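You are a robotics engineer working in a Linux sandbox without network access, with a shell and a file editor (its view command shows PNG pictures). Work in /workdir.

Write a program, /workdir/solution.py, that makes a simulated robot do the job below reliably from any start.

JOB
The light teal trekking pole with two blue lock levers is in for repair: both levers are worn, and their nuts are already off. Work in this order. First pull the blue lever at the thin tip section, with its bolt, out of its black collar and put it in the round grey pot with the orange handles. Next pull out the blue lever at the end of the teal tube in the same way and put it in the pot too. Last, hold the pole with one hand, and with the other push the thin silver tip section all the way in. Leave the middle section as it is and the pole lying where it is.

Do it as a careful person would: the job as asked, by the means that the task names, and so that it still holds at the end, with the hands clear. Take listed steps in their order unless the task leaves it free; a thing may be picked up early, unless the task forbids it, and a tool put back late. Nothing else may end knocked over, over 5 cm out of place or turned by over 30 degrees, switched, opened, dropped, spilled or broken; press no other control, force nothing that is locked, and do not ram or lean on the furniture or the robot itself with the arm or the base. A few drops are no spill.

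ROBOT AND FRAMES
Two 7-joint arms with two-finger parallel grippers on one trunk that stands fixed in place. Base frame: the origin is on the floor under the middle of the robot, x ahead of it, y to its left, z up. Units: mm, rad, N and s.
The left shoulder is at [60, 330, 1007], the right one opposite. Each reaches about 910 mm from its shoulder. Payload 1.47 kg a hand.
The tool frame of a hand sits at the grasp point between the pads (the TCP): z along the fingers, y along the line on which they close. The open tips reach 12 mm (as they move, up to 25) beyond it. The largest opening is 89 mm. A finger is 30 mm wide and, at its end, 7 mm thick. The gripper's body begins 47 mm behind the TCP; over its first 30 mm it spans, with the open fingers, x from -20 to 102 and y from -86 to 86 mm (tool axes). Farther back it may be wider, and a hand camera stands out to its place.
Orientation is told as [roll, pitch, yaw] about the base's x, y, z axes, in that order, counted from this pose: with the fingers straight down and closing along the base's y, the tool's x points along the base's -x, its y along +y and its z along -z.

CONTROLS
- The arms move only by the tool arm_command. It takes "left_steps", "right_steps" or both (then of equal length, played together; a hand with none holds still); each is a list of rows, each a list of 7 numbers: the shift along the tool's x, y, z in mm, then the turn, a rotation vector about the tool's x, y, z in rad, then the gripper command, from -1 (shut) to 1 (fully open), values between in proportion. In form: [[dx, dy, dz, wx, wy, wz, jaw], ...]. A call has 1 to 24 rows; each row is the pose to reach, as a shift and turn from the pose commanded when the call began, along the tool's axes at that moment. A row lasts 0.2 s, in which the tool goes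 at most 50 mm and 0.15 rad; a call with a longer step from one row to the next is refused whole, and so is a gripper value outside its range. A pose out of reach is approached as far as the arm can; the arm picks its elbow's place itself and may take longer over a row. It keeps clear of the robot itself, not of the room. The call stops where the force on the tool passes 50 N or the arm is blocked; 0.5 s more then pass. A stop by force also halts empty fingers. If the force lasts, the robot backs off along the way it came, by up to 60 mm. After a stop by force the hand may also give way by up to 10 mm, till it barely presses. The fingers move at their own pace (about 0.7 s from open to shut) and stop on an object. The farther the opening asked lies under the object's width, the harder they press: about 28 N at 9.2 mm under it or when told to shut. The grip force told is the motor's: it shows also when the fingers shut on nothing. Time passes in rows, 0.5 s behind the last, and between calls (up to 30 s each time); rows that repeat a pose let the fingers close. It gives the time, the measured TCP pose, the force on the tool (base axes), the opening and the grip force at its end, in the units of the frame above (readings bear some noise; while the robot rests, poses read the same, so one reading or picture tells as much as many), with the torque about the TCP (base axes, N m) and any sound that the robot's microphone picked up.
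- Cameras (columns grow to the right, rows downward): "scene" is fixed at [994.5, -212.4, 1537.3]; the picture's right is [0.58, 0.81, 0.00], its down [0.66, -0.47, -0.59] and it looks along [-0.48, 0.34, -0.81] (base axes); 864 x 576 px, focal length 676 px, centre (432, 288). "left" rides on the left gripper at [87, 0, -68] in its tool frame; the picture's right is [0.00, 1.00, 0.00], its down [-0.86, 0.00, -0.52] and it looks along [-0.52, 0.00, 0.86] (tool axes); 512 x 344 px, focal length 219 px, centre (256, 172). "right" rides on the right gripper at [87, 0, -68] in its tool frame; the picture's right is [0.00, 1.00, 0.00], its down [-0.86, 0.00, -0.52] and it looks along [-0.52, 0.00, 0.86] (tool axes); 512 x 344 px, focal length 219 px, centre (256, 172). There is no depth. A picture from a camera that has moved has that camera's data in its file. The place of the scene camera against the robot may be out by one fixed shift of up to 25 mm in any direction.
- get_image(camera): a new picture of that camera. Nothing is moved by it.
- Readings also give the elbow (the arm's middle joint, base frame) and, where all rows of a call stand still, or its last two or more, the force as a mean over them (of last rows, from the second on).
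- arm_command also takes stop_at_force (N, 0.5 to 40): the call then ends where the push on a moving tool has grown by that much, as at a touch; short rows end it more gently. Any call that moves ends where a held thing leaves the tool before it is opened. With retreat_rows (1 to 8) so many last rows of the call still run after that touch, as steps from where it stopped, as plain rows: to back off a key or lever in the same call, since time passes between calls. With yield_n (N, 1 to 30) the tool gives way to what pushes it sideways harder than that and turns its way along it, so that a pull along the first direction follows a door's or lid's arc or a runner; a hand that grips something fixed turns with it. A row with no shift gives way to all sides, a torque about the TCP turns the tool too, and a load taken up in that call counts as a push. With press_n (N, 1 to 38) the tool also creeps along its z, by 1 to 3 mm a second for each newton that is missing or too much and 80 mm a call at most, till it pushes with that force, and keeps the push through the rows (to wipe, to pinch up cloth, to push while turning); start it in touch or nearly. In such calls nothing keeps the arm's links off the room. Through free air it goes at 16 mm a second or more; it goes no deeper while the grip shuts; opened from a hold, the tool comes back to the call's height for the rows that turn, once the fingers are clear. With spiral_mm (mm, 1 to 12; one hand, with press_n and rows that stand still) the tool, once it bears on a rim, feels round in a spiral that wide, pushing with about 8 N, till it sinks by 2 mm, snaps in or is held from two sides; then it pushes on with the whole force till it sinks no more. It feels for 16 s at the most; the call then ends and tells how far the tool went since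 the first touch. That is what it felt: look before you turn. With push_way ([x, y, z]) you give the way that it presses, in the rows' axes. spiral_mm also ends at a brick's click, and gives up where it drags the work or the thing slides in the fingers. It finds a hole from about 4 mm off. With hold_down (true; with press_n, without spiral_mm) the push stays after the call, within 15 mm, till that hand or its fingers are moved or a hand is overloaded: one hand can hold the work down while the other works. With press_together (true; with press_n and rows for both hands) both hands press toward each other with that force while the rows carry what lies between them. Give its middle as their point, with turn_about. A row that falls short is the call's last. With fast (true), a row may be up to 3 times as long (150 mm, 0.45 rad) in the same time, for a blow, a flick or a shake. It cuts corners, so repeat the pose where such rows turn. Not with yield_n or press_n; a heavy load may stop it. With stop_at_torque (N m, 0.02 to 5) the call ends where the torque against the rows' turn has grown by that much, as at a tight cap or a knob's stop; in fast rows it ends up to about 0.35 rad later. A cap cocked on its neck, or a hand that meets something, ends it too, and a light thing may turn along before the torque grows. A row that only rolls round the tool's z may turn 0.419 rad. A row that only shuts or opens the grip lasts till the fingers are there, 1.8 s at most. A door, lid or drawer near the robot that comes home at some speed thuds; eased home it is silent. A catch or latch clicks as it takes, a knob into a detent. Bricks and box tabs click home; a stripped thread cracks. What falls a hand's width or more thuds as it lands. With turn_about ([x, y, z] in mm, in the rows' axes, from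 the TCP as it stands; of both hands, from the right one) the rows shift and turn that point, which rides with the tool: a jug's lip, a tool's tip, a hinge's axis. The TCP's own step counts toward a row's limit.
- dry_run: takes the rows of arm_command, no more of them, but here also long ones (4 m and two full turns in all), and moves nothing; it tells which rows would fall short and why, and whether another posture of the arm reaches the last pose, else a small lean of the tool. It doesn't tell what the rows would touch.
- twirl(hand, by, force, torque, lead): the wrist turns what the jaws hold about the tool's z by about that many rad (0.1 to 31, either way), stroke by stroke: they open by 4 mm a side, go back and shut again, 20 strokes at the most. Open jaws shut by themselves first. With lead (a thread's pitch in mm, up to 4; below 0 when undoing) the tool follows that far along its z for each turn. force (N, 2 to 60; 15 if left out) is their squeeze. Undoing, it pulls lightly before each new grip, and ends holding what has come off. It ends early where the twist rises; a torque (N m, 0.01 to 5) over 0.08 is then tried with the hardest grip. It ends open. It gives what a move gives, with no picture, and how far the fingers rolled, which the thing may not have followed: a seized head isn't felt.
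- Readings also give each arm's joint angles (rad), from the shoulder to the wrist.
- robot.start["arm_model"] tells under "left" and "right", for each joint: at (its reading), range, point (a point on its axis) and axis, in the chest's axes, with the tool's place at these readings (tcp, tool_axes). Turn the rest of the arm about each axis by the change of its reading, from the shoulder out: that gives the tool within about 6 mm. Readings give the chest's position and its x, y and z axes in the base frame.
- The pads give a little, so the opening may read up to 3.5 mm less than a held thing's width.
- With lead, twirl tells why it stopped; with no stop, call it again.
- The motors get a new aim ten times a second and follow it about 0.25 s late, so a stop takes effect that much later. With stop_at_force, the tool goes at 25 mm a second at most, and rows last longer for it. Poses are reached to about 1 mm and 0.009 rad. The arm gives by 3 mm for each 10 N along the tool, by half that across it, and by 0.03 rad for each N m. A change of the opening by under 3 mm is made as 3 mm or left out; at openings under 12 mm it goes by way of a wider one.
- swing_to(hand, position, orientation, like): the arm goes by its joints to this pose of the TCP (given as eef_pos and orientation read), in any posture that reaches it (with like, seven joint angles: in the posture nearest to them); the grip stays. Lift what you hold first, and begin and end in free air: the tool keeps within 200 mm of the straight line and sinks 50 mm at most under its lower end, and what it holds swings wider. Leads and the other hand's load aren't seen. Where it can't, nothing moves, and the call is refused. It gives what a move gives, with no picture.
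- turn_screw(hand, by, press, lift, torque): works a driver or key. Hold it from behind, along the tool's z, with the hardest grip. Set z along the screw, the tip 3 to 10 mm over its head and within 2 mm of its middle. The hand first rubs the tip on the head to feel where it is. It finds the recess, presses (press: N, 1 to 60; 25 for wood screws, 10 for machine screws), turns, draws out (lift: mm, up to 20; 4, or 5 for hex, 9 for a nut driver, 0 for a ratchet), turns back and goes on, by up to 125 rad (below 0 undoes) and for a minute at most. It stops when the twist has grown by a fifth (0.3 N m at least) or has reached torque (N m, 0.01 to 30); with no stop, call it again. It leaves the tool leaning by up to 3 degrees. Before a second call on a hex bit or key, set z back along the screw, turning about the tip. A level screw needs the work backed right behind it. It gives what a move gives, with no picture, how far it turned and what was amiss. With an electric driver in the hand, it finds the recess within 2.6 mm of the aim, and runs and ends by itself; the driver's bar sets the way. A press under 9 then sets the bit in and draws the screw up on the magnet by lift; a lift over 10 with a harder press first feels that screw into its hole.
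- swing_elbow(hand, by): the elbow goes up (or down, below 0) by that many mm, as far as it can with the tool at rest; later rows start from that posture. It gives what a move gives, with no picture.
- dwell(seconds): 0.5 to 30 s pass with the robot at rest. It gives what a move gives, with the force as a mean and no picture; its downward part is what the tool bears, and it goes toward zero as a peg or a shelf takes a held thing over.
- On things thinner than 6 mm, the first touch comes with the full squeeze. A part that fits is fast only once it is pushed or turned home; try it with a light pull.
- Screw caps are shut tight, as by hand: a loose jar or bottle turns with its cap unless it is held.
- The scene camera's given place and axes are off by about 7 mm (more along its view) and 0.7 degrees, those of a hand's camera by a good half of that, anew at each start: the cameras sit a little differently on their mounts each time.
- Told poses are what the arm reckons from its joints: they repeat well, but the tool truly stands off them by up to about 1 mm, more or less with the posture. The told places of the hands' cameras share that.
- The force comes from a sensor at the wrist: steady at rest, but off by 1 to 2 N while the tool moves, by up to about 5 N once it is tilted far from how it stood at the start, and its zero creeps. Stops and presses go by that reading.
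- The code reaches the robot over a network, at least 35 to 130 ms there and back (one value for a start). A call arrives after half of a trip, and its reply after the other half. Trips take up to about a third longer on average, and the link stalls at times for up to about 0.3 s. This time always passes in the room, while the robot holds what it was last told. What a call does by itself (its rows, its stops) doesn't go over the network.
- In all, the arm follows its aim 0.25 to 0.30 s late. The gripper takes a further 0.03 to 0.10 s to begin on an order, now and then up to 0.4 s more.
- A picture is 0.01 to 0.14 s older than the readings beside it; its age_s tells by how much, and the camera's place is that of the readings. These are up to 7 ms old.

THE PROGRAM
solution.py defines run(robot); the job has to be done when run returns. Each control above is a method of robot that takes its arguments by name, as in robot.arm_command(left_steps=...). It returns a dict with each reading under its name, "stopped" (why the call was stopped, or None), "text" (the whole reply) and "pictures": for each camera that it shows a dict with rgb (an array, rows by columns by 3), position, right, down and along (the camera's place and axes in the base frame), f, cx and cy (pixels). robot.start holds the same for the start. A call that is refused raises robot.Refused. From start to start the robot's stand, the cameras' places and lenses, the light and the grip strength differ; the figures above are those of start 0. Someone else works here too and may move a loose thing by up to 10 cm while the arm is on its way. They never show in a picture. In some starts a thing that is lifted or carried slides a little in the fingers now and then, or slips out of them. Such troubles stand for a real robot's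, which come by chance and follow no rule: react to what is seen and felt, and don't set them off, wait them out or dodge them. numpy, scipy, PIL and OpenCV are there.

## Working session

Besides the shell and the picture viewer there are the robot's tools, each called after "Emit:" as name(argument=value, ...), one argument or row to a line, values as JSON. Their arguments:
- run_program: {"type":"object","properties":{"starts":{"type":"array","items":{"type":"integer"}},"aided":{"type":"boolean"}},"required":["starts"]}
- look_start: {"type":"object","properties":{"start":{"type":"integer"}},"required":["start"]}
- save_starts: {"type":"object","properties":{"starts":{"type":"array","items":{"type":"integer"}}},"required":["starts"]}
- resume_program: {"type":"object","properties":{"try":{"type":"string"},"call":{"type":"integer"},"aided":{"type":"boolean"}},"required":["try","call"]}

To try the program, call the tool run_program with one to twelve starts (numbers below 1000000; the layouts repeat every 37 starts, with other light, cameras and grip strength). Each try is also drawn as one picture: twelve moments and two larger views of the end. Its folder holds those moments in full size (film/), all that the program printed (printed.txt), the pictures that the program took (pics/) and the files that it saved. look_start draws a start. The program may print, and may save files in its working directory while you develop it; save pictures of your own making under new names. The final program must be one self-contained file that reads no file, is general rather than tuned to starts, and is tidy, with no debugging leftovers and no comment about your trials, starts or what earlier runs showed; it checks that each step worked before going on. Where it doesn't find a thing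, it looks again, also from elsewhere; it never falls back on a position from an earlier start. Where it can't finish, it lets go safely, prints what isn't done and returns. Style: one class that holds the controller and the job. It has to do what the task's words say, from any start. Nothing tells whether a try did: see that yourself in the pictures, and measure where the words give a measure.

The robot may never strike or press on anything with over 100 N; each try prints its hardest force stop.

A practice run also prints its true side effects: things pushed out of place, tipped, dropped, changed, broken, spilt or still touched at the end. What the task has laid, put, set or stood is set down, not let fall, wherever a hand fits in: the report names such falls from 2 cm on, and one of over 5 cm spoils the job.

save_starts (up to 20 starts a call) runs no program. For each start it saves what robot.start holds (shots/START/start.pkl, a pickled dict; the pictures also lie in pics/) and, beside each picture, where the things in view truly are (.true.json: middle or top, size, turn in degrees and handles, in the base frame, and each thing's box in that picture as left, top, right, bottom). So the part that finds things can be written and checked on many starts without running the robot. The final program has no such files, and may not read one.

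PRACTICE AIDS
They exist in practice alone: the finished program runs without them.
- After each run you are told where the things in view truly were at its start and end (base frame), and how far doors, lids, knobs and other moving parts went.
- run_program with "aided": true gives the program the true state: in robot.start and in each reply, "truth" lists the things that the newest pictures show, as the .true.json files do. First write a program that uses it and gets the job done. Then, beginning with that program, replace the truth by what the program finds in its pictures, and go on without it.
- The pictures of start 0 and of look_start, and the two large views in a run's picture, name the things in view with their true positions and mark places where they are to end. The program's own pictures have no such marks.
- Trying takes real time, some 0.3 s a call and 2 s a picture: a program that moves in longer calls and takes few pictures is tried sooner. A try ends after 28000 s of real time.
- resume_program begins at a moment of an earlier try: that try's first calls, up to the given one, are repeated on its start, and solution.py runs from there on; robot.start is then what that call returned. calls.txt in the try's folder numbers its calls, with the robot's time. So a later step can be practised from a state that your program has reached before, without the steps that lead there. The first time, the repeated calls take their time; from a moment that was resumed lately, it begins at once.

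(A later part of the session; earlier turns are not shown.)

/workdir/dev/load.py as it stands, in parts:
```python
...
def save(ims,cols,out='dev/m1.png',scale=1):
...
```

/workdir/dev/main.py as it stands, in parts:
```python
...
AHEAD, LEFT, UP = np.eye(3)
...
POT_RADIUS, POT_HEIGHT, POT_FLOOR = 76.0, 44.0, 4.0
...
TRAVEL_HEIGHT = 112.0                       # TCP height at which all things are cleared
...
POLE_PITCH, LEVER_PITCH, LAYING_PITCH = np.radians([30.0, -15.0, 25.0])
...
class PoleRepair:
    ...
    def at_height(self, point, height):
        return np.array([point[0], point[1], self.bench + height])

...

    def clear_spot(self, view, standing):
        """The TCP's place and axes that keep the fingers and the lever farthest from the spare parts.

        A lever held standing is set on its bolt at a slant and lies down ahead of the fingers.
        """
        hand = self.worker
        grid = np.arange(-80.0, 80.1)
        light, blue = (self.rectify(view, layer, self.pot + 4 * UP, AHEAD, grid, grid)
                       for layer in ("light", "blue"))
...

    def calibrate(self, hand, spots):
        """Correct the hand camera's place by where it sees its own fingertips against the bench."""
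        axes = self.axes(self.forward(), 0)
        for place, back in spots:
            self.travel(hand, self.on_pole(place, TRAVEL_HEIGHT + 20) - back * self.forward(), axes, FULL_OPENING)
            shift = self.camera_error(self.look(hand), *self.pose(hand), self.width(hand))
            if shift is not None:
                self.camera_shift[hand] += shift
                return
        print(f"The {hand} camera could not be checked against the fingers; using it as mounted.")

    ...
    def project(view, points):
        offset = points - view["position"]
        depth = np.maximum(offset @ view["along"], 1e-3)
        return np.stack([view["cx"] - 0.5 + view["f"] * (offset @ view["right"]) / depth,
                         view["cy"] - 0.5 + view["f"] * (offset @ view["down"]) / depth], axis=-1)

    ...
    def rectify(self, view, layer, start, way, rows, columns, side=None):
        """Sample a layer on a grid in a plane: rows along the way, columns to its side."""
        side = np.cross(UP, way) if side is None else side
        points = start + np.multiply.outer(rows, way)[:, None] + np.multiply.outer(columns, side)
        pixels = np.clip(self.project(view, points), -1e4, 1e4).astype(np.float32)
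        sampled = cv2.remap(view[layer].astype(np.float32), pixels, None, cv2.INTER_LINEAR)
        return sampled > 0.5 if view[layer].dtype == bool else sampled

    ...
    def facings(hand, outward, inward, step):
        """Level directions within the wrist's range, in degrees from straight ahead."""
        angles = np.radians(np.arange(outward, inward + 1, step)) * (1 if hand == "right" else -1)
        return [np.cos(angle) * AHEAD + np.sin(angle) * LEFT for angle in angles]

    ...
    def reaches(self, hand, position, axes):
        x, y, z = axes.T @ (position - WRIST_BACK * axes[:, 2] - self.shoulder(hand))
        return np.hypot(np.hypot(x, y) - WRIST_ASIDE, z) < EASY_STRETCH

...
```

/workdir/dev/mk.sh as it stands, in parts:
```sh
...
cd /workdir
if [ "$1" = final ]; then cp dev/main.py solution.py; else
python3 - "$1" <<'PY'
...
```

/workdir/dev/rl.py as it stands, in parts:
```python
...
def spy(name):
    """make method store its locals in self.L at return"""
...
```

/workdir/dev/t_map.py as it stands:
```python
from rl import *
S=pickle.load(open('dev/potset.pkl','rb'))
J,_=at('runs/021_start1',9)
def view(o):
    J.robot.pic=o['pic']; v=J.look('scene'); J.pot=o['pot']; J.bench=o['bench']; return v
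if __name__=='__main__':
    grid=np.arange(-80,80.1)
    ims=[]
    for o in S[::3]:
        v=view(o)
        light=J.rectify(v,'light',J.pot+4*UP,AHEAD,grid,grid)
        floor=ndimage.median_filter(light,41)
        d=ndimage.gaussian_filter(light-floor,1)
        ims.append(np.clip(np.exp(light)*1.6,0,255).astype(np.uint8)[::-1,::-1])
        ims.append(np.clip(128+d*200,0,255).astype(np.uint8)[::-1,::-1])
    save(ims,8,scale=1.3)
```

View /workdir/dev/m1.png

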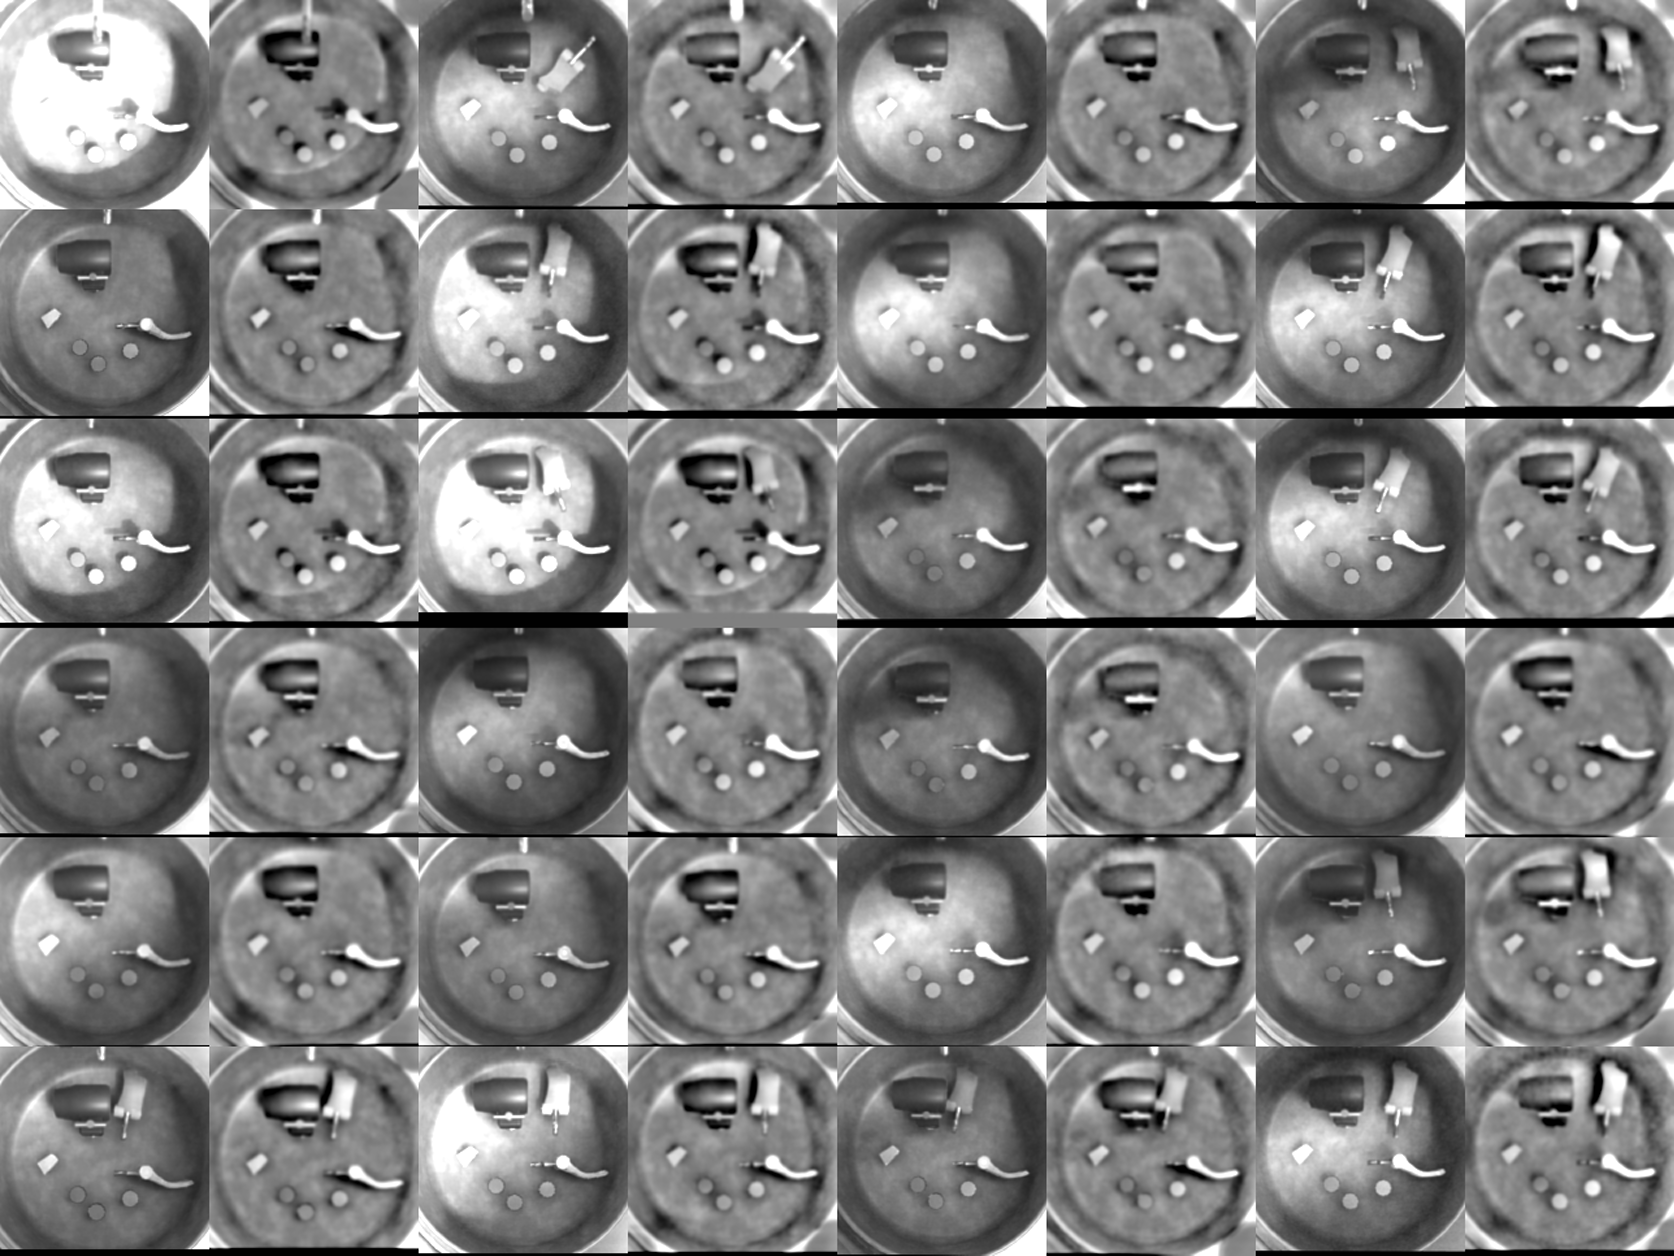

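```bash
cd /workdir && cp dev/main.py dev/main_before_spot.py && python3 - <<'E'
s=open('dev/main.py').read()
a=s.index('    def clear_spot(self, view, standing):')
b=s.index('    def calibrate(self, hand, spots):')
new='''    def pot_contents(self, view, grid):
        """Maps of the pot's floor: the big parts, which could be knocked, and the small flat ones."""
        light, blue = (self.rectify(view, layer, self.pot + 4 * UP, AHEAD, grid, grid)
                       for layer in ("light", "blue"))
        radius = np.hypot(*np.meshgrid(grid, grid))
        contrast = ndimage.gaussian_filter(light - ndimage.median_filter(light, 51), 1)
        bright = (contrast > 0.25) & (radius < POT_RADIUS - 10)
        labels, _ = ndimage.label(bright)
        long = [index + 1 for index, box in enumerate(ndimage.find_objects(labels))
                if np.hypot(*bright[box].shape) > 28]
        dark = ndimage.binary_closing((contrast < -0.15) & (radius < POT_RADIUS - 24), np.ones((7, 7)))
        big = np.isin(labels, long) | ndimage.binary_opening(dark, np.ones((11, 11))) | blue
        return big, bright & ~big

    def clear_spot(self, view, standing):
        """The TCP's place and axes that keep the fingers and the lever farthest from the pot's contents.

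        A lever held standing is set on its bolt at a slant and lies down ahead of the fingers.
        """
        hand = self.worker
        grid = np.arange(-80.0, 80.1)
        big, small = self.pot_contents(view, grid)
        nearness = np.exp(-ndimage.distance_transform_edt(~big) / 6)

        pitch, length = (LAYING_PITCH, (-26, 36)) if standing else (0, (-30, 30))
        fingers = (-24, 12) if standing else (-16, 16)
        lever = np.array(list(product(np.linspace(*length, 16), range(-10, 11, 4))))
        hand_outline = np.array(list(product(np.linspace(*fingers, 10), (-22, -16, 16, 22))))
        corners = np.array(list(product(fingers, (-25, 25))), float)
        ends = np.array([(length[0] + 4, 0), (length[1] - 2, 0)], float)
        options = []
        for facing in self.facings(hand, -70, 20, 7.5):
            turn = np.array([facing[:2], np.cross(UP, facing)[:2]])
            for spot in product(np.arange(-45, 46, 3.0), repeat=2):
                if (np.linalg.norm(spot + corners @ turn, axis=1).max() < POT_RADIUS - 11
                        and np.linalg.norm(spot + ends @ turn, axis=1).max() < POT_RADIUS - 9):
                    under_lever, under_hand = (tuple(np.round(spot + outline @ turn - grid[0]).astype(int).T)
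                                               for outline in (lever, hand_outline))
                    risks = np.concatenate([nearness[under_lever], nearness[under_hand]])
                    options.append((risks.max() + 3 * risks.mean() + small[under_lever].mean(), spot, facing))
        options.sort(key=lambda option: option[0])
        for slant, (_, spot, facing) in product((1, 0.6, 0.2, -0.3), options[:15]):
            axes = self.axes(facing, slant * pitch)
            position = self.at_height(self.pot + (*spot, 0), TRAVEL_HEIGHT)
            if self.reaches(hand, position, axes):
                return position, axes
        raise RuntimeError("the pot is out of reach")

'''
open('dev/main.py','w').write(s[:a]+new+s[b:])
E
cat > dev/t_spot2.py <<'E'
from t_map import *
import os,time
spy('clear_spot')
TRUE=np.array([(525,31),(525,-69),(575,-19),(475,-19),(525,-19)],float)
WH=np.array([(-14+7*t,-60+38*t) for t in np.linspace(0,1,20)]+[(-7+2*t,-22+24*t) for t in np.linspace(0,1,10)])
CO=np.array([(x,y) for x in np.linspace(17,47,11) for y in np.linspace(-3,28,11)])
ims=[];step=int(sys.argv[1]); off=int(sys.argv[2])
for n,o in enumerate(S):
    v=view(o); t=time.time(); pos,ax=J.clear_spot(v,not os.environ.get('LY')); L=J.L; t=time.time()-t
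    tp=TRUE[np.linalg.norm(TRUE-J.pot[:2],axis=1).argmin()]
    f=L['facing']; turn=np.array([f[:2],np.cross(UP,f)[:2]])
    P=[pos[:2]-tp+L[k]@turn for k in ('lever','hand_outline')]
    cl=[np.linalg.norm(p[:,None]-q,axis=2).min() for q in (WH[:20],CO) for p in P]
    print(n,int(o['first']),(pos[:2]-tp).round().astype(int),round(np.degrees(np.arctan2(f[1],f[0]))),'p%d'%round(np.degrees(np.arccos(-ax[2,2]))),np.round(cl).astype(int),'%.2f'%L['options'][0][0],end=' | ' if n%3<2 else '\n')
    if n%step==off:
        light=J.rectify(v,'light',J.pot+4*UP,AHEAD,L['grid'],L['grid'])
        im=np.dstack([np.clip(np.exp(light)*1.4,0,255).astype(np.uint8)]*3)
        im[L['big'],0]=255; im[L['small'],1]=255
        for p in np.vstack([L['spot']+L[k]@turn for k in ('lever','hand_outline')]):
            im[int(p[0]+80),int(p[1]+80)]=(255,255,0)
        ims.append(im[::-1,::-1])
print(t); save(ims,8,scale=1.3)
E
python3 dev/t_spot2.py 2 0
```

```text
0 1 [-29  16] -18 p25 [20 22  8 28] 0.35 | 1 1 [-21  22] -70 p25 [10 37 17 13] 0.14 | 2 1 [-22  23] -70 p25 [12 39 18 14] 0.11
3 0 [-22  23] -70 p25 [12 39 18 14] 0.18 | 4 1 [-27  21] -32 p25 [16 29  9 23] 0.24 | 5 0 [-21  24] -70 p25 [12 39 17 14] 0.10
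6 1 [-28  18] -32 p25 [13 28 10 23] 0.29 | 7 0 [-22  21] -70 p25 [10 37 19 14] 0.12 | 8 1 [-26  20] -63 p25 [10 36 18 18] 0.15
9 0 [-25  21] -63 p25 [11 36 17 17] 0.19 | 10 1 [-22  23] -70 p25 [11 38 18 14] 0.11 | 11 0 [-28  20] -32 p25 [15 28  9 23] 0.28
12 1 [-15  28] -70 p25 [13 38 11  8] 0.27 | 13 0 [-26  17] -40 p25 [ 9 28  9 20] 0.42 | 14 1 [-21  29] -55 p25 [15 37  9 13] 0.38
15 0 [-13  32] -70 p25 [17 41  9  6] 0.45 | 16 1 [-22  22] -70 p25 [11 38 18 14] 0.12 | 17 0 [-31  10] -10 p25 [18 18 11 32] 0.31
18 1 [-22  22] -70 p25 [11 38 18 14] 0.11 | 19 0 [-20  22] -70 p25 [10 37 16 12] 0.15 | 20 1 [-24  22] -63 p25 [11 37 16 16] 0.11
21 0 [-29  17] -32 p25 [12 28 10 24] 0.34 | 22 1 [-21  29] -63 p25 [16 40 13 13] 0.27 | 23 0 [-20  29] -63 p25 [16 40 11 12] 0.31
24 1 [-30  12] -18 p25 [15 21 10 29] 0.38 | 25 0 [-32   9] -10 p25 [16 18 11 33] 0.39 | 26 1 [-31  10] -10 p25 [17 18 11 32] 0.31
27 0 [-28  13] -18 p25 [17 19  8 27] 0.39 | 28 1 [-16  29] 20 p25 [41 29  2 14] 0.38 | 29 0 [-16  29] 20 p25 [41 29  2 14] 0.41
30 1 [-26  20] -63 p25 [10 36 18 18] 0.17 | 31 0 [ 18 -36] 20 p25 [ 1  2 11  8] 1.43 | 32 1 [-24  22] -70 p25 [11 38 20 17] 0.10
33 0 [-27  17] -32 p25 [13 26  9 22] 0.40 | 34 1 [-22  21] -70 p25 [10 37 18 14] 0.12 | 35 0 [-20  21] -70 p25 [ 9 36 16 12] 0.14
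36 1 [-29  18] -32 p25 [13 28 10 24] 0.43 | 37 0 [-23  21] -55 p25 [ 9 33 11 15] 0.21 | 38 0 [-6 38] 20 p25 [46 34  7  4] 1.45
39 1 [-22  24] -70 p25 [12 39 17 14] 0.12 | 40 0 [-20  23] -70 p25 [11 37 16 13] 0.16 | 41 0 [-30 -10] -2 p25 [ 1 10 11 34] 1.50
42 1 [-19  18] -63 p25 [ 6 31 12 11] 0.19 | 43 0 [ 27 -31] -2 p25 [ 8 13 18  6] 1.43 | 44 0 [-2 32] 20 p25 [39 27  1  0] 1.56
45 1 [-34  11] -18 p25 [13 24 14 33] 0.10 | 46 0 [-19  23] -63 p25 [10 34 11 11] 0.18 | 47 0 [-33   4] -2 p25 [15 15 13 37] 0.16
48 1 [-29  13] -18 p25 [16 20  9 28] 0.10 | 49 0 [-30   9] -10 p25 [17 17 10 31] 0.09 | 50 0 [-24  22] -32 p25 [18 27  6 20] 0.24
51 1 [-19  25] -63 p25 [12 36 10 11] 0.47 | 52 0 [-29  11] -32 p25 [ 6 24 10 24] 0.51 | 53 0 [-25  16] -63 p25 [ 6 33 18 17] 0.18
54 1 [-27  16] -18 p25 [20 21  7 27] 0.24 | 55 0 [-19  28] -63 p25 [14 38 10 11] 0.10 | 56 1 [-31   9] -2 p25 [20 16 12 36] 0.13
57 0 [-18  27] -63 p25 [13 37 10 11] 0.14 | 58 0 [-31   8] -2 p25 [19 15 11 35] 0.15 | 59 1 [-20  24] -63 p25 [11 36 12 12] 0.49
60 0 [-22  17] -55 p25 [ 4 29 11 14] 0.51 | 61 0 [-22  24] -63 p25 [12 36 13 14] 0.47 | 62 1 [-27  20] -32 p25 [15 28  9 23] 0.25
63 0 [-26  18] -32 p25 [14 25  7 21] 0.34 | 64 0 [-21  23] -70 p25 [11 38 17 13] 0.10 | 65 1 [-32  15] -18 p25 [18 24 12 32] 0.35
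66 0 [-28  21] -32 p25 [16 29  9 24] 0.35 | 67 0 [-22  22] -70 p25 [10 37 18 14] 0.20 | 68 1 [-13  31] -70 p25 [16 40  8  5] 0.27
69 0 [-22  21] -70 p25 [10 37 18 14] 0.14 | 70 0 [-21  22] -70 p25 [10 37 17 13] 0.15 | 0.9418013095855713
```

View /workdir/dev/m1.png

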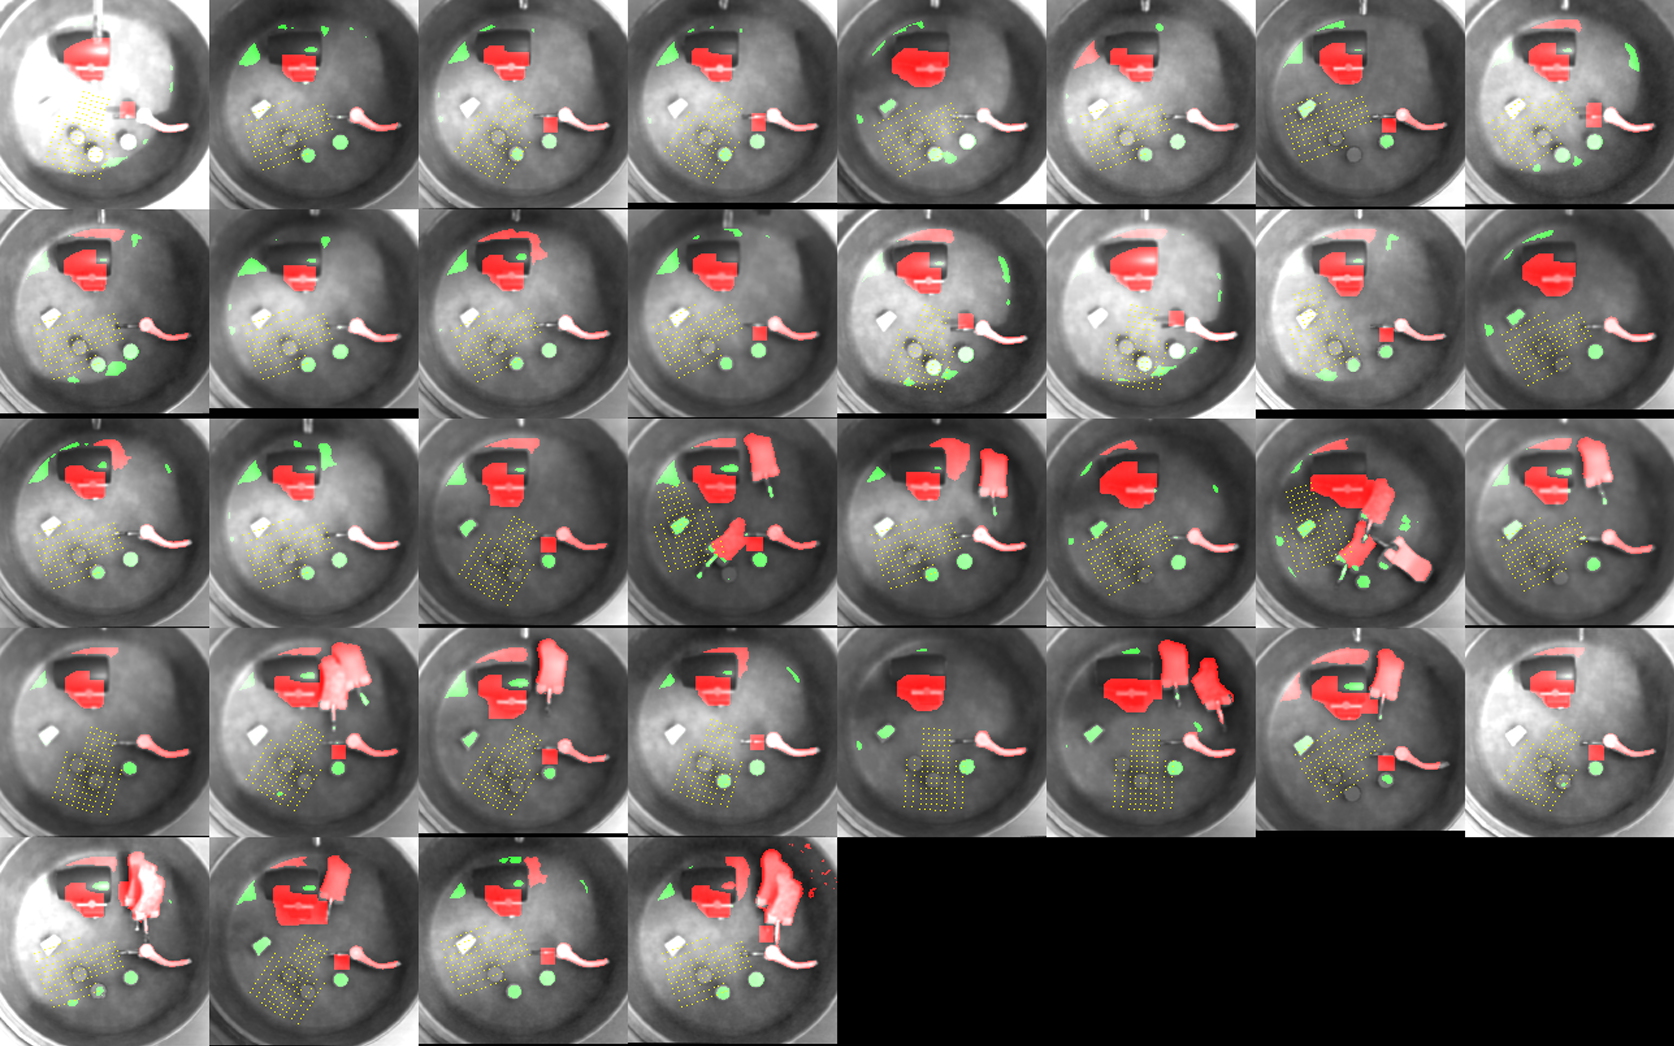

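```bash
cd /workdir && python3 - <<'E'
s=open('dev/main.py').read()
a=s.index('    def pot_contents(self, view, grid):')
b=s.index('    def calibrate(self, hand, spots):')
new='''    def pot_contents(self, view, grid):
        """Maps of the pot's floor: the big parts, which could be knocked, and the small flat ones."""
        light, blue = (self.rectify(view, layer, self.pot + 4 * UP, AHEAD, grid, grid)
                       for layer in ("light", "blue"))
        radius = np.hypot(*np.meshgrid(grid, grid))
        floor = ndimage.median_filter(light, 51)
        edges = ndimage.binary_closing(ndimage.gaussian_gradient_magnitude(light, 0.8) > 0.04, np.ones((5, 5)))
        bright = (light > np.maximum(floor + 0.3, np.median(light[radius < 50]) + 0.15)) & (radius < POT_RADIUS - 10)
        labels, _ = ndimage.label(bright)
        long = np.isin(labels, [index + 1 for index, box in enumerate(ndimage.find_objects(labels))
                                if np.hypot(*bright[box].shape) > 28])
        with_bolts = ndimage.binary_dilation(long | blue, iterations=22, mask=edges & (radius < POT_RADIUS - 24))
        dark = ndimage.binary_closing((light < floor - 0.15) & (radius < POT_RADIUS - 24), np.ones((5, 5)))
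        big = with_bolts | ndimage.binary_opening(dark, np.ones((13, 13)))
        return big, bright & ~big

    def clear_spot(self, view, standing):
        """The TCP's place and axes that keep the fingers and the lever farthest from the pot's contents.

        A lever held standing is set on its bolt at a slant and lies down ahead of the fingers.
        """
        hand = self.worker
        grid = np.arange(-80.0, 80.1)
        big, small = self.pot_contents(view, grid)
        nearness = np.exp(-ndimage.distance_transform_edt(~big) / 8)

        pitch, length = (LAYING_PITCH, (-24, 34)) if standing else (0, (-28, 28))
        fingers = (-24, 6) if standing else (-15, 15)
        lever = np.array([(u, v) for u in np.linspace(*length, 16) for v in range(-10, 11, 4)
                          if not standing or u > -10 or abs(v) < 4])
        hand_outline = np.array(list(product(np.linspace(*fingers, 10), (-22, -16, 16, 22))))
        options = []
        for facing in self.facings(hand, -70, 20, 7.5):
            turn = np.array([facing[:2], np.cross(UP, facing)[:2]])
            for spot in product(np.arange(-45, 46, 3.0), repeat=2):
                points = spot + np.vstack([lever, hand_outline]) @ turn
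                if np.linalg.norm(points, axis=1).max() < POT_RADIUS - 9:
                    cells = tuple(np.round(points - grid[0]).astype(int).T)
                    options.append((nearness[cells].max() + 3 * nearness[cells].mean() + small[cells].mean(), spot, facing))
        options.sort(key=lambda option: option[0])
        for slant, (_, spot, facing) in product((1, 0.6, 0.2, -0.3), options[:15]):
            axes = self.axes(facing, slant * pitch)
            position = self.at_height(self.pot + (*spot, 0), TRAVEL_HEIGHT)
            if self.reaches(hand, position, axes):
                return position, axes
        raise RuntimeError("the pot is out of reach")

'''
open('dev/main.py','w').write(s[:a]+new+s[b:])
E
cat > dev/t_spot2.py <<'E'
from t_map import *
import os,time
from multiprocessing import Pool
spy('clear_spot')
TRUE=np.array([(525,31),(525,-69),(575,-19),(475,-19),(525,-19)],float)
WH=np.array([(-14+7*t,-60+38*t) for t in np.linspace(0,1,20)]+[(-7+2*t,-22+24*t) for t in np.linspace(0,1,10)])
CO=np.array([(x,y) for x in np.linspace(17,47,11) for y in np.linspace(-3,28,11)])
def one(o):
    v=view(o); txt=''; 
    light=J.rectify(v,'light',J.pot+4*UP,AHEAD,np.arange(-80,80.1),np.arange(-80,80.1))
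    im=np.dstack([np.clip(np.exp(light-np.median(light))*70,0,255).astype(np.uint8)]*3)
    for k in range(2):
        pos,ax=J.clear_spot(v,not os.environ.get('LY')); L=J.L
        tp=TRUE[np.linalg.norm(TRUE-J.pot[:2],axis=1).argmin()]
        f=L['facing']; turn=np.array([f[:2],np.cross(UP,f)[:2]])
        P=[pos[:2]-tp+L[q]@turn for q in ('lever','hand_outline')]
        cl=[np.linalg.norm(p[:,None]-q,axis=2).min() for q in (WH,CO) for p in P]
        txt+='%d,%d f%d p%d w%d/%d c%d/%d  '%(*(pos[:2]-tp),round(np.degrees(np.arctan2(f[1],f[0]))),round(np.degrees(np.arccos(-ax[2,2]))),*cl)
        if k==0: im[L['big'],0]=255; im[L['small'],1]=255
        for p in np.vstack([L['spot']+L[q]@turn for q in ('lever','hand_outline')]):
            im[int(p[0]+80),int(p[1]+80)]=(255,255,0) if k==0 else (0,255,255)
        body=np.array([(u,w) for u in np.arange(-8,30,.3) for w in np.arange(-9.5,9.5,.3)])@turn+pos[:2]
        px=J.project(v,np.column_stack([body,np.full(len(body),J.bench+12)])).round().astype(int)
        v['blue'][px[:,1].clip(0,343),px[:,0]]=True
    return txt,im[::-1,::-1]
F=[o for o in S if o['first']]
R=Pool(8).map(one,F)
for n,(t,_) in enumerate(R): print(n,t,end='| ' if n%2<1 else '\n')
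save([r[1] for r in R],8,scale=1.2)
E
python3 dev/t_spot2.py
```

```text
0 -22,28 f20 p25 w20/8 c4/26  22,-28 f12 p25 w7/1 c9/3  | 1 -20,28 f20 p25 w19/7 c3/24  24,-34 f20 p25 w11/1 c12/9  
2 -28,20 f-10 p25 w3/20 c10/37  22,-27 f12 p15 w7/0 c9/2  | 3 -12,38 f20 p15 w27/15 c10/16  -33,11 f-2 p25 w1/22 c16/43  
4 37,15 f-55 p25 w33/20 c0/0  -31,15 f-10 p25 w2/22 c13/39  | 5 -32,16 f-10 p25 w0/23 c14/40  27,-16 f20 p25 w11/3 c0/0  
6 -27,19 f-2 p25 w6/17 c10/38  23,-34 f20 p15 w10/0 c11/8  | 7 -12,36 f20 p25 w25/13 c8/16  -33,9 f-2 p25 w1/22 c15/43  
8 -29,19 f-10 p25 w3/21 c11/38  21,-34 f20 p15 w8/1 c10/8  | 9 -18,31 f20 p25 w22/10 c5/22  23,-28 f12 p25 w7/1 c9/3  
10 32,25 f-40 p25 w32/19 c0/0  -30,16 f-10 p25 w1/22 c12/38  | 11 -30,18 f-2 p25 w5/19 c12/41  23,-26 f20 p15 w9/0 c3/1  
12 -30,20 f-2 p25 w7/19 c12/41  20,-27 f12 p15 w5/0 c8/2  | 13 -27,17 f-10 p25 w2/18 c8/35  23,-36 f20 p15 w11/1 c13/10  
14 -27,18 f-2 p25 w5/17 c10/38  23,-35 f20 p15 w10/0 c12/9  | 15 -13,37 f20 p25 w26/14 c9/16  -34,10 f-2 p25 w0/22 c16/44  
16 -25,22 f-18 p25 w3/20 c7/33  25,-19 f12 p25 w8/2 c1/0  | 17 -30,18 f-10 p25 w2/22 c12/39  23,-26 f20 p15 w9/0 c3/1  
18 -27,18 f-10 p25 w2/19 c9/36  26,-26 f20 p15 w12/2 c5/1  | 19 -13,36 f20 p25 w25/13 c8/17  25,-23 f5 p25 w8/4 c8/1  
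20 -27,20 f-10 p25 w4/19 c9/36  26,-24 f20 p15 w11/2 c3/1  | 21 -22,18 f-10 p25 w3/14 c4/31  31,-23 f12 p25 w15/9 c6/0  
22 -7,40 f20 p25 w27/15 c10/10  28,-16 f20 p25 w12/4 c0/0  | 23 -17,27 f-18 p25 w10/13 c1/27  30,-17 f-70 p25 w24/7 c0/0  
24 -12,34 f20 p25 w23/11 c6/16  -33,7 f-2 p25 w1/22 c16/43  | 25 -27,19 f-2 p25 w6/16 c9/38  23,-34 f20 p15 w10/0 c12/9  
26 40,21 f-55 p25 w38/26 c0/0  -31,12 f20 p25 w8/12 c13/35  | 27 -26,23 f20 p25 w18/8 c8/30  21,-30 f12 p25 w6/0 c10/4  
28 -24,25 f20 p25 w18/7 c6/28  20,-34 f12 p25 w6/1 c14/8  | 29 -29,21 f-10 p25 w4/21 c11/38  27,-17 f12 p25 w10/4 c0/0  
30 -27,19 f-2 p25 w6/17 c10/38  23,-34 f20 p15 w10/0 c11/9  | 
```

View /workdir/dev/m1.png

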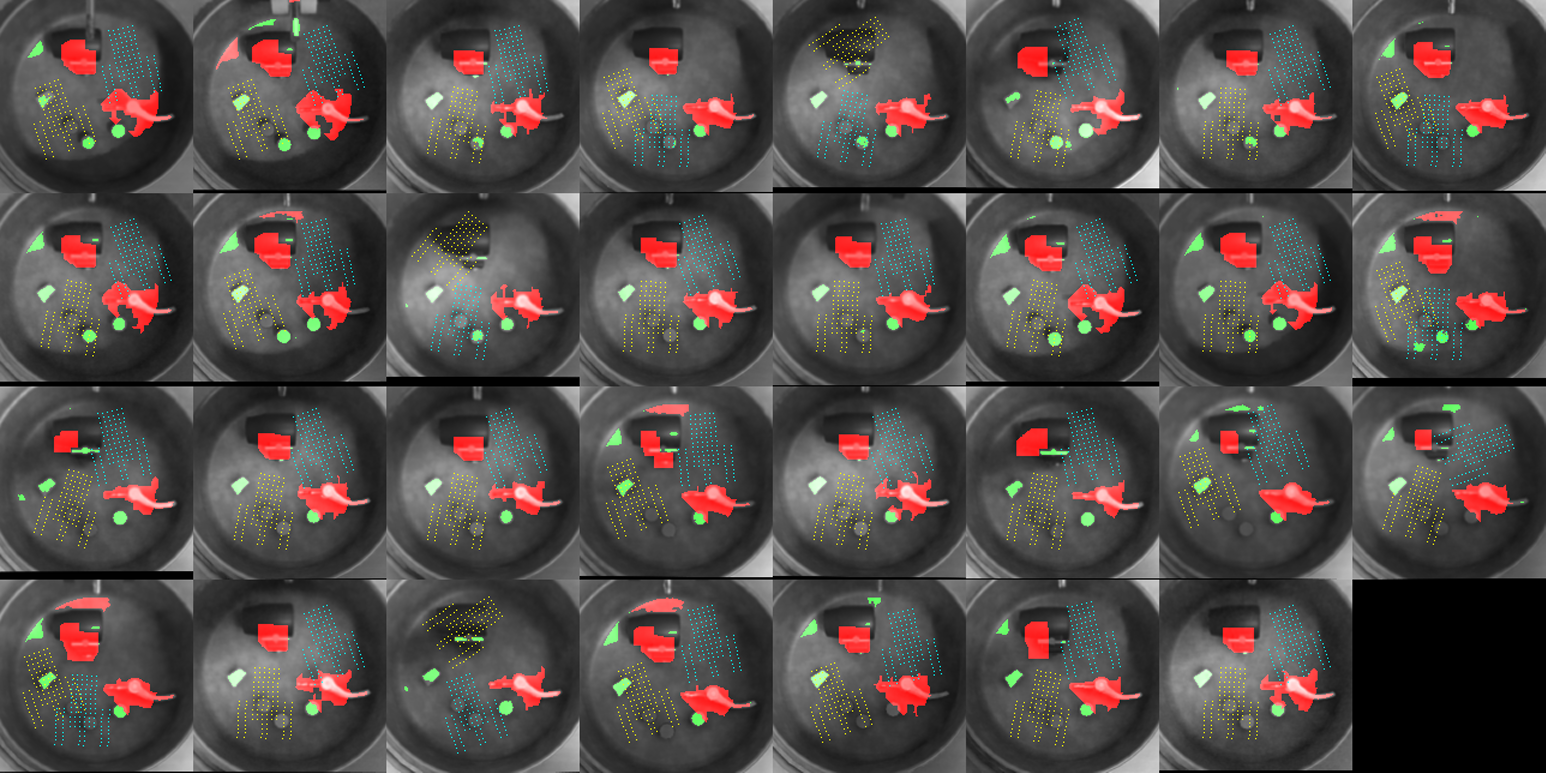

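```bash
cd /workdir && python3 - <<'E'
s=open('dev/main.py').read()
a=s.index('    def pot_contents(self, view, grid):')
b=s.index('    def calibrate(self, hand, spots):')
new='''    def pot_contents(self, view, grid):
        """Two maps of the pot's floor: how cluttered it is, and how near to a slender part that topples."""
        light, blue = (self.rectify(view, layer, self.pot + 4 * UP, AHEAD, grid, grid)
                       for layer in ("light", "blue"))
        radius = np.hypot(*np.meshgrid(grid, grid))
        contrast = light - ndimage.median_filter(light, 51)
        edges = np.clip(ndimage.gaussian_gradient_magnitude(light, 1.2) / 0.03 - 1, 0, 1)
        solid = ndimage.grey_opening(np.clip(-5 * contrast, 0, 1.5), 7)
        clutter = np.maximum(np.maximum(edges, solid) * (radius < POT_RADIUS - 20), 1.5 * blue)

        pale = (contrast > 0.3) & (light > np.median(light[radius < 50]) + 0.25) & (radius < POT_RADIUS - 12) & ~blue
        labels, _ = ndimage.label(pale)
        slender = np.isin(labels, [index + 1 for index, box in enumerate(ndimage.find_objects(labels))
                                   if np.hypot(*pale[box].shape) > 28])
        slender = ndimage.binary_dilation(slender, iterations=22, mask=ndimage.grey_closing(edges, 3) > 0.1)
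        nearness = np.exp(-ndimage.distance_transform_edt(~slender) / 8) * slender.any()
        return ndimage.gaussian_filter(clutter, 3), nearness

    def clear_spot(self, view, standing):
        """The TCP's place and axes that keep the fingers and the lever farthest from the pot's contents.

        A lever held standing is set on its bolt at a slant and lies down ahead of the fingers.
        """
        hand = self.worker
        grid = np.arange(-80.0, 80.1)
        clutter, nearness = self.pot_contents(view, grid)

        pitch, length = (LAYING_PITCH, (-24, 34)) if standing else (0, (-28, 28))
        fingers = (-24, 6) if standing else (-15, 15)
        lever = np.array([(u, v) for u in np.linspace(*length, 16) for v in range(-10, 11, 4)
                          if not standing or u > -10 or abs(v) < 4])
        hand_outline = np.array(list(product(np.linspace(*fingers, 10), (-22, -16, 16, 22))))
        options = []
        for facing in self.facings(hand, -70, 20, 7.5):
            turn = np.array([facing[:2], np.cross(UP, facing)[:2]])
            for spot in product(np.arange(-45, 46, 3.0), repeat=2):
                points = spot + np.vstack([lever, hand_outline]) @ turn
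                if np.linalg.norm(points, axis=1).max() < POT_RADIUS - 9:
                    cells = tuple(np.round(points - grid[0]).astype(int).T)
                    options.append((clutter[cells].mean() + 0.3 * nearness[cells].max() + nearness[cells].mean(), spot, facing))
        options.sort(key=lambda option: option[0])
        for slant, (_, spot, facing) in product((1, 0.6, 0.2, -0.3), options[:15]):
            axes = self.axes(facing, slant * pitch)
            position = self.at_height(self.pot + (*spot, 0), TRAVEL_HEIGHT)
            if self.reaches(hand, position, axes):
                return position, axes
        raise RuntimeError("the pot is out of reach")

'''
open('dev/main.py','w').write(s[:a]+new+s[b:])
t=open('dev/t_spot2.py').read()
t=t.replace("WH=np.array([(-14+7*t,-60+38*t) for t in np.linspace(0,1,20)]+[(-7+2*t,-22+24*t) for t in np.linspace(0,1,10)])","WH=np.array([(-18+9*t,-60+31*t) for t in np.linspace(0,1,20)]+[(-9+5*np.cos(a),-29+5*np.sin(a)) for a in np.arange(0,6.3,.5)]+[(-9+2*t,-24+18*t) for t in np.linspace(0,1,10)])")
t=t.replace("np.linspace(17,47,11) for y in np.linspace(-3,28,11)])","np.linspace(27,48,11) for y in np.linspace(-4,33,11)]+[(x,y) for x in np.linspace(15,27,5) for y in np.linspace(-3,17,5)])")
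t=t.replace("cl=[np.linalg.norm(p[:,None]-q,axis=2).min() for q in (WH,CO) for p in P]","cl=[np.linalg.norm(p[:,None]-q,axis=2).min() for p,q in ((P[0],WH),(P[1],WH[:-10]),(P[0],CO),(P[1],CO))]")
t=t.replace("im[L['big'],0]=255; im[L['small'],1]=255","im[L['nearness']>.99,0]=255; im[...,1]=np.maximum(im[...,1],np.clip(L['clutter']*200,0,255))")
open('dev/t_spot2.py','w').write(t)
E
python3 dev/t_spot2.py
```

```text
0 -1,40 f12 p15 w34/38 c3/6  -22,25 f-18 p25 w15/29 c4/34  | 1 0,40 f12 p25 w34/38 c3/4  -20,25 f-18 p25 w15/28 c2/33  
2 -7,41 f20 p15 w35/38 c9/10  -25,23 f-18 p25 w12/28 c6/35  | 3 0,41 f12 p15 w36/40 c4/6  -21,26 f-18 p25 w17/30 c3/34  
4 -7,39 f20 p15 w33/36 c7/9  -28,18 f-10 p25 w10/25 c8/38  | 5 -8,40 f20 p25 w34/38 c9/11  -29,19 f-10 p25 w11/26 c10/39  
6 -6,40 f20 p15 w34/37 c8/9  -27,19 f-10 p25 w11/25 c8/38  | 7 0,39 f12 p25 w34/38 c2/5  -24,21 f-18 p25 w11/27 c5/34  
8 -8,40 f20 p15 w34/38 c9/11  -26,22 f-18 p25 w11/29 c7/36  | 9 23,-28 f12 p25 w3/6 c8/2  0,37 f20 p25 w31/33 c3/3  
10 0,40 f12 p15 w34/38 c3/5  -21,25 f-18 p25 w15/29 c3/33  | 11 -9,39 f20 p15 w34/37 c9/11  -30,18 f-10 p25 w10/26 c10/40  
12 -9,41 f20 p15 w35/39 c10/12  -30,20 f-10 p25 w12/27 c11/40  | 13 -6,38 f20 p15 w32/35 c6/8  -24,20 f-18 p25 w10/26 c4/33  
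14 0,39 f12 p15 w34/38 c2/5  -21,24 f-18 p25 w14/28 c3/33  | 15 -7,40 f20 p25 w34/37 c8/10  -28,19 f-10 p25 w11/26 c9/38  
16 -7,40 f20 p25 w34/38 c9/10  -28,19 f-10 p25 w11/26 c9/39  | 17 -9,39 f20 p15 w34/37 c9/11  -30,18 f-10 p25 w10/26 c10/40  
18 -6,39 f20 p15 w33/36 c7/9  -27,18 f-10 p25 w10/24 c8/37  | 19 -4,42 f20 p25 w36/39 c9/9  -25,21 f-10 p25 w13/26 c6/37  
20 -6,41 f20 p15 w35/38 c9/10  -27,20 f-10 p25 w12/26 c8/38  | 21 -1,39 f20 p25 w32/35 c5/4  -22,18 f-10 p25 w11/22 c3/32  
22 -4,40 f12 p25 w35/40 c4/9  -25,22 f-10 p25 w15/27 c6/37  | 23 24,-26 f-2 p25 w4/10 c12/0  0,21 f-70 p25 w6/33 c0/4  
24 -6,37 f20 p25 w31/34 c5/8  -27,16 f-10 p25 w8/23 c8/36  | 25 0,40 f12 p15 w34/38 c3/5  -21,25 f-18 p25 w15/28 c3/33  
26 -4,45 f20 p25 w38/41 c12/11  -25,24 f-2 p25 w19/27 c6/35  | 27 -8,38 f20 p25 w33/36 c7/10  -29,17 f-18 p25 w6/27 c9/36  
28 20,-31 f5 p25 w1/7 c14/5  0,16 f-70 p25 w3/29 c0/1  | 29 -2,45 f12 p25 w39/44 c8/10  -26,24 f-10 p25 w16/29 c8/38  
30 -6,40 f20 p15 w34/37 c8/9  -24,22 f-10 p25 w14/26 c6/36  | 
```

View /workdir/dev/m1.png

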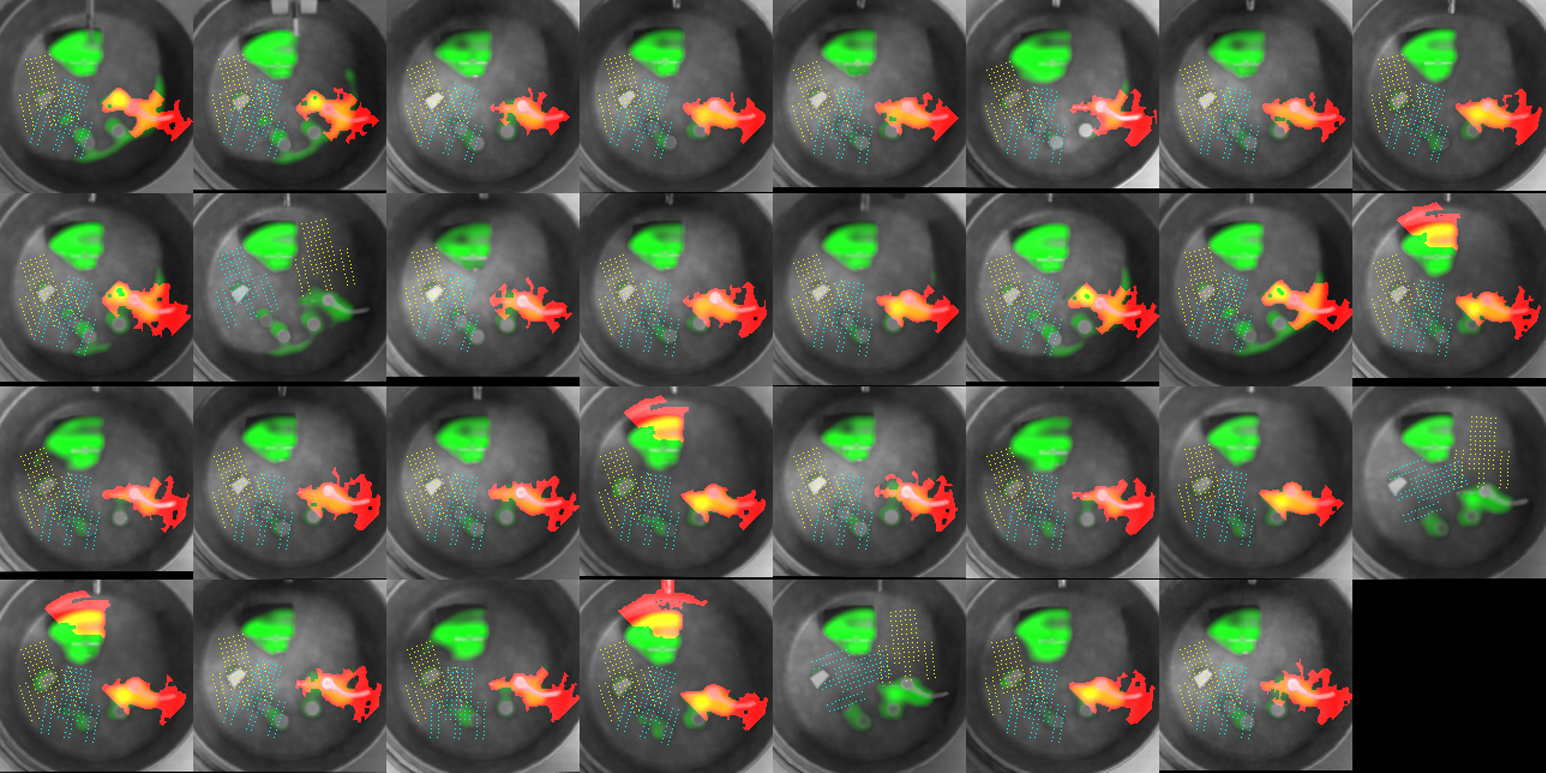

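```bash
cd /workdir && cat > dev/t_pale.py <<'E'
from t_map import *
F=[o for o in S if o['first']]
grid=np.arange(-80,80.1); radius=np.hypot(*np.meshgrid(grid,grid))
for n,o in enumerate(F):
    v=view(o); light=J.rectify(v,'light',J.pot+4*UP,AHEAD,grid,grid)
    c=light-ndimage.median_filter(light,51)
    t=''
    for th,gl,R in ((.3,.25,64),(.3,0,66),(.3,-9,66),(.4,-9,66)):
        pale=(c>th)&(light>np.median(light[radius<50])+gl)&(radius<R)
        l,_=ndimage.label(pale); w=0; oth=[]
        for i,b in enumerate(ndimage.find_objects(l)):
            m=np.argwhere(l==i+1).mean(0)-80; h=np.hypot(*pale[b].shape)
            if abs(m[0]+12)<12 and m[1]<-22: w=max(w,h)
            elif h>22: oth.append('%d@%d,%d'%(h,*m))
        t+='%d %s | '%(w,' '.join(oth))
    print(n,t)
E
python3 dev/t_pale.py
```

```text
0 39  | 42  | 43  | 42  | 
1 30 22@36,48 | 39 33@36,49 24@60,20 | 42 23@-44,-8 33@36,49 24@60,20 | 41 25@38,49 | 
2 28  | 40  | 41 23@37,48 | 41  | 
3 32  | 40  | 41  | 40  | 
4 30  | 41  | 42  | 41  | 
5 39  | 42  | 42  | 40  | 
6 31  | 40  | 40 26@37,48 | 40  | 
7 37  | 40  | 40  | 40  | 
8 38  | 40  | 42 22@61,16 | 42  | 
9 21  | 35 24@38,49 40@61,3 | 42 24@38,49 40@61,3 | 41  | 
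10 30  | 40  | 42 23@36,47 | 42  | 
11 38  | 40  | 41 25@51,-8 37@59,16 | 41  | 
12 30  | 41  | 41 24@38,48 | 40  | 
13 38  | 41 25@36,50 | 42 25@36,50 43@60,8 | 41  | 
14 38  | 42 24@38,49 36@62,3 | 42 24@38,49 38@61,5 | 42  | 
15 35 33@60,4 | 41 40@61,5 | 41 40@61,5 | 41  | 
16 39 22@26,10 | 42 24@26,11 | 42 24@26,11 | 42  | 
17 38  | 40  | 41 31@54,-7 | 41  | 
18 38  | 41  | 42 22@52,-8 | 42  | 
19 34 33@60,3 | 42 37@61,4 | 42 37@61,4 | 41  | 
20 40  | 43  | 44  | 43  | 
21 38 23@25,5 | 40 24@25,7 | 40 24@25,8 | 39 23@25,8 | 
22 31  | 42  | 43  | 43  | 
23 18  | 43 34@62,4 | 43 35@62,5 | 43  | 
24 34 37@59,4 | 42 23@37,49 47@60,7 | 42 23@37,49 47@60,7 | 42  | 
25 41  | 43  | 43 41@60,0 | 43 29@63,3 | 
26 41  | 43 24@31,11 | 43 24@31,11 | 43  | 
27 37 36@58,9 | 41 22@33,53 45@58,12 | 41 22@33,53 45@58,12 | 40 33@60,19 | 
28 24  | 36 34@62,5 | 42 36@62,6 | 41  | 
29 37  | 40  | 40 24@60,19 | 40  | 
30 39  | 43  | 43 23@54,-7 | 42  | 
```

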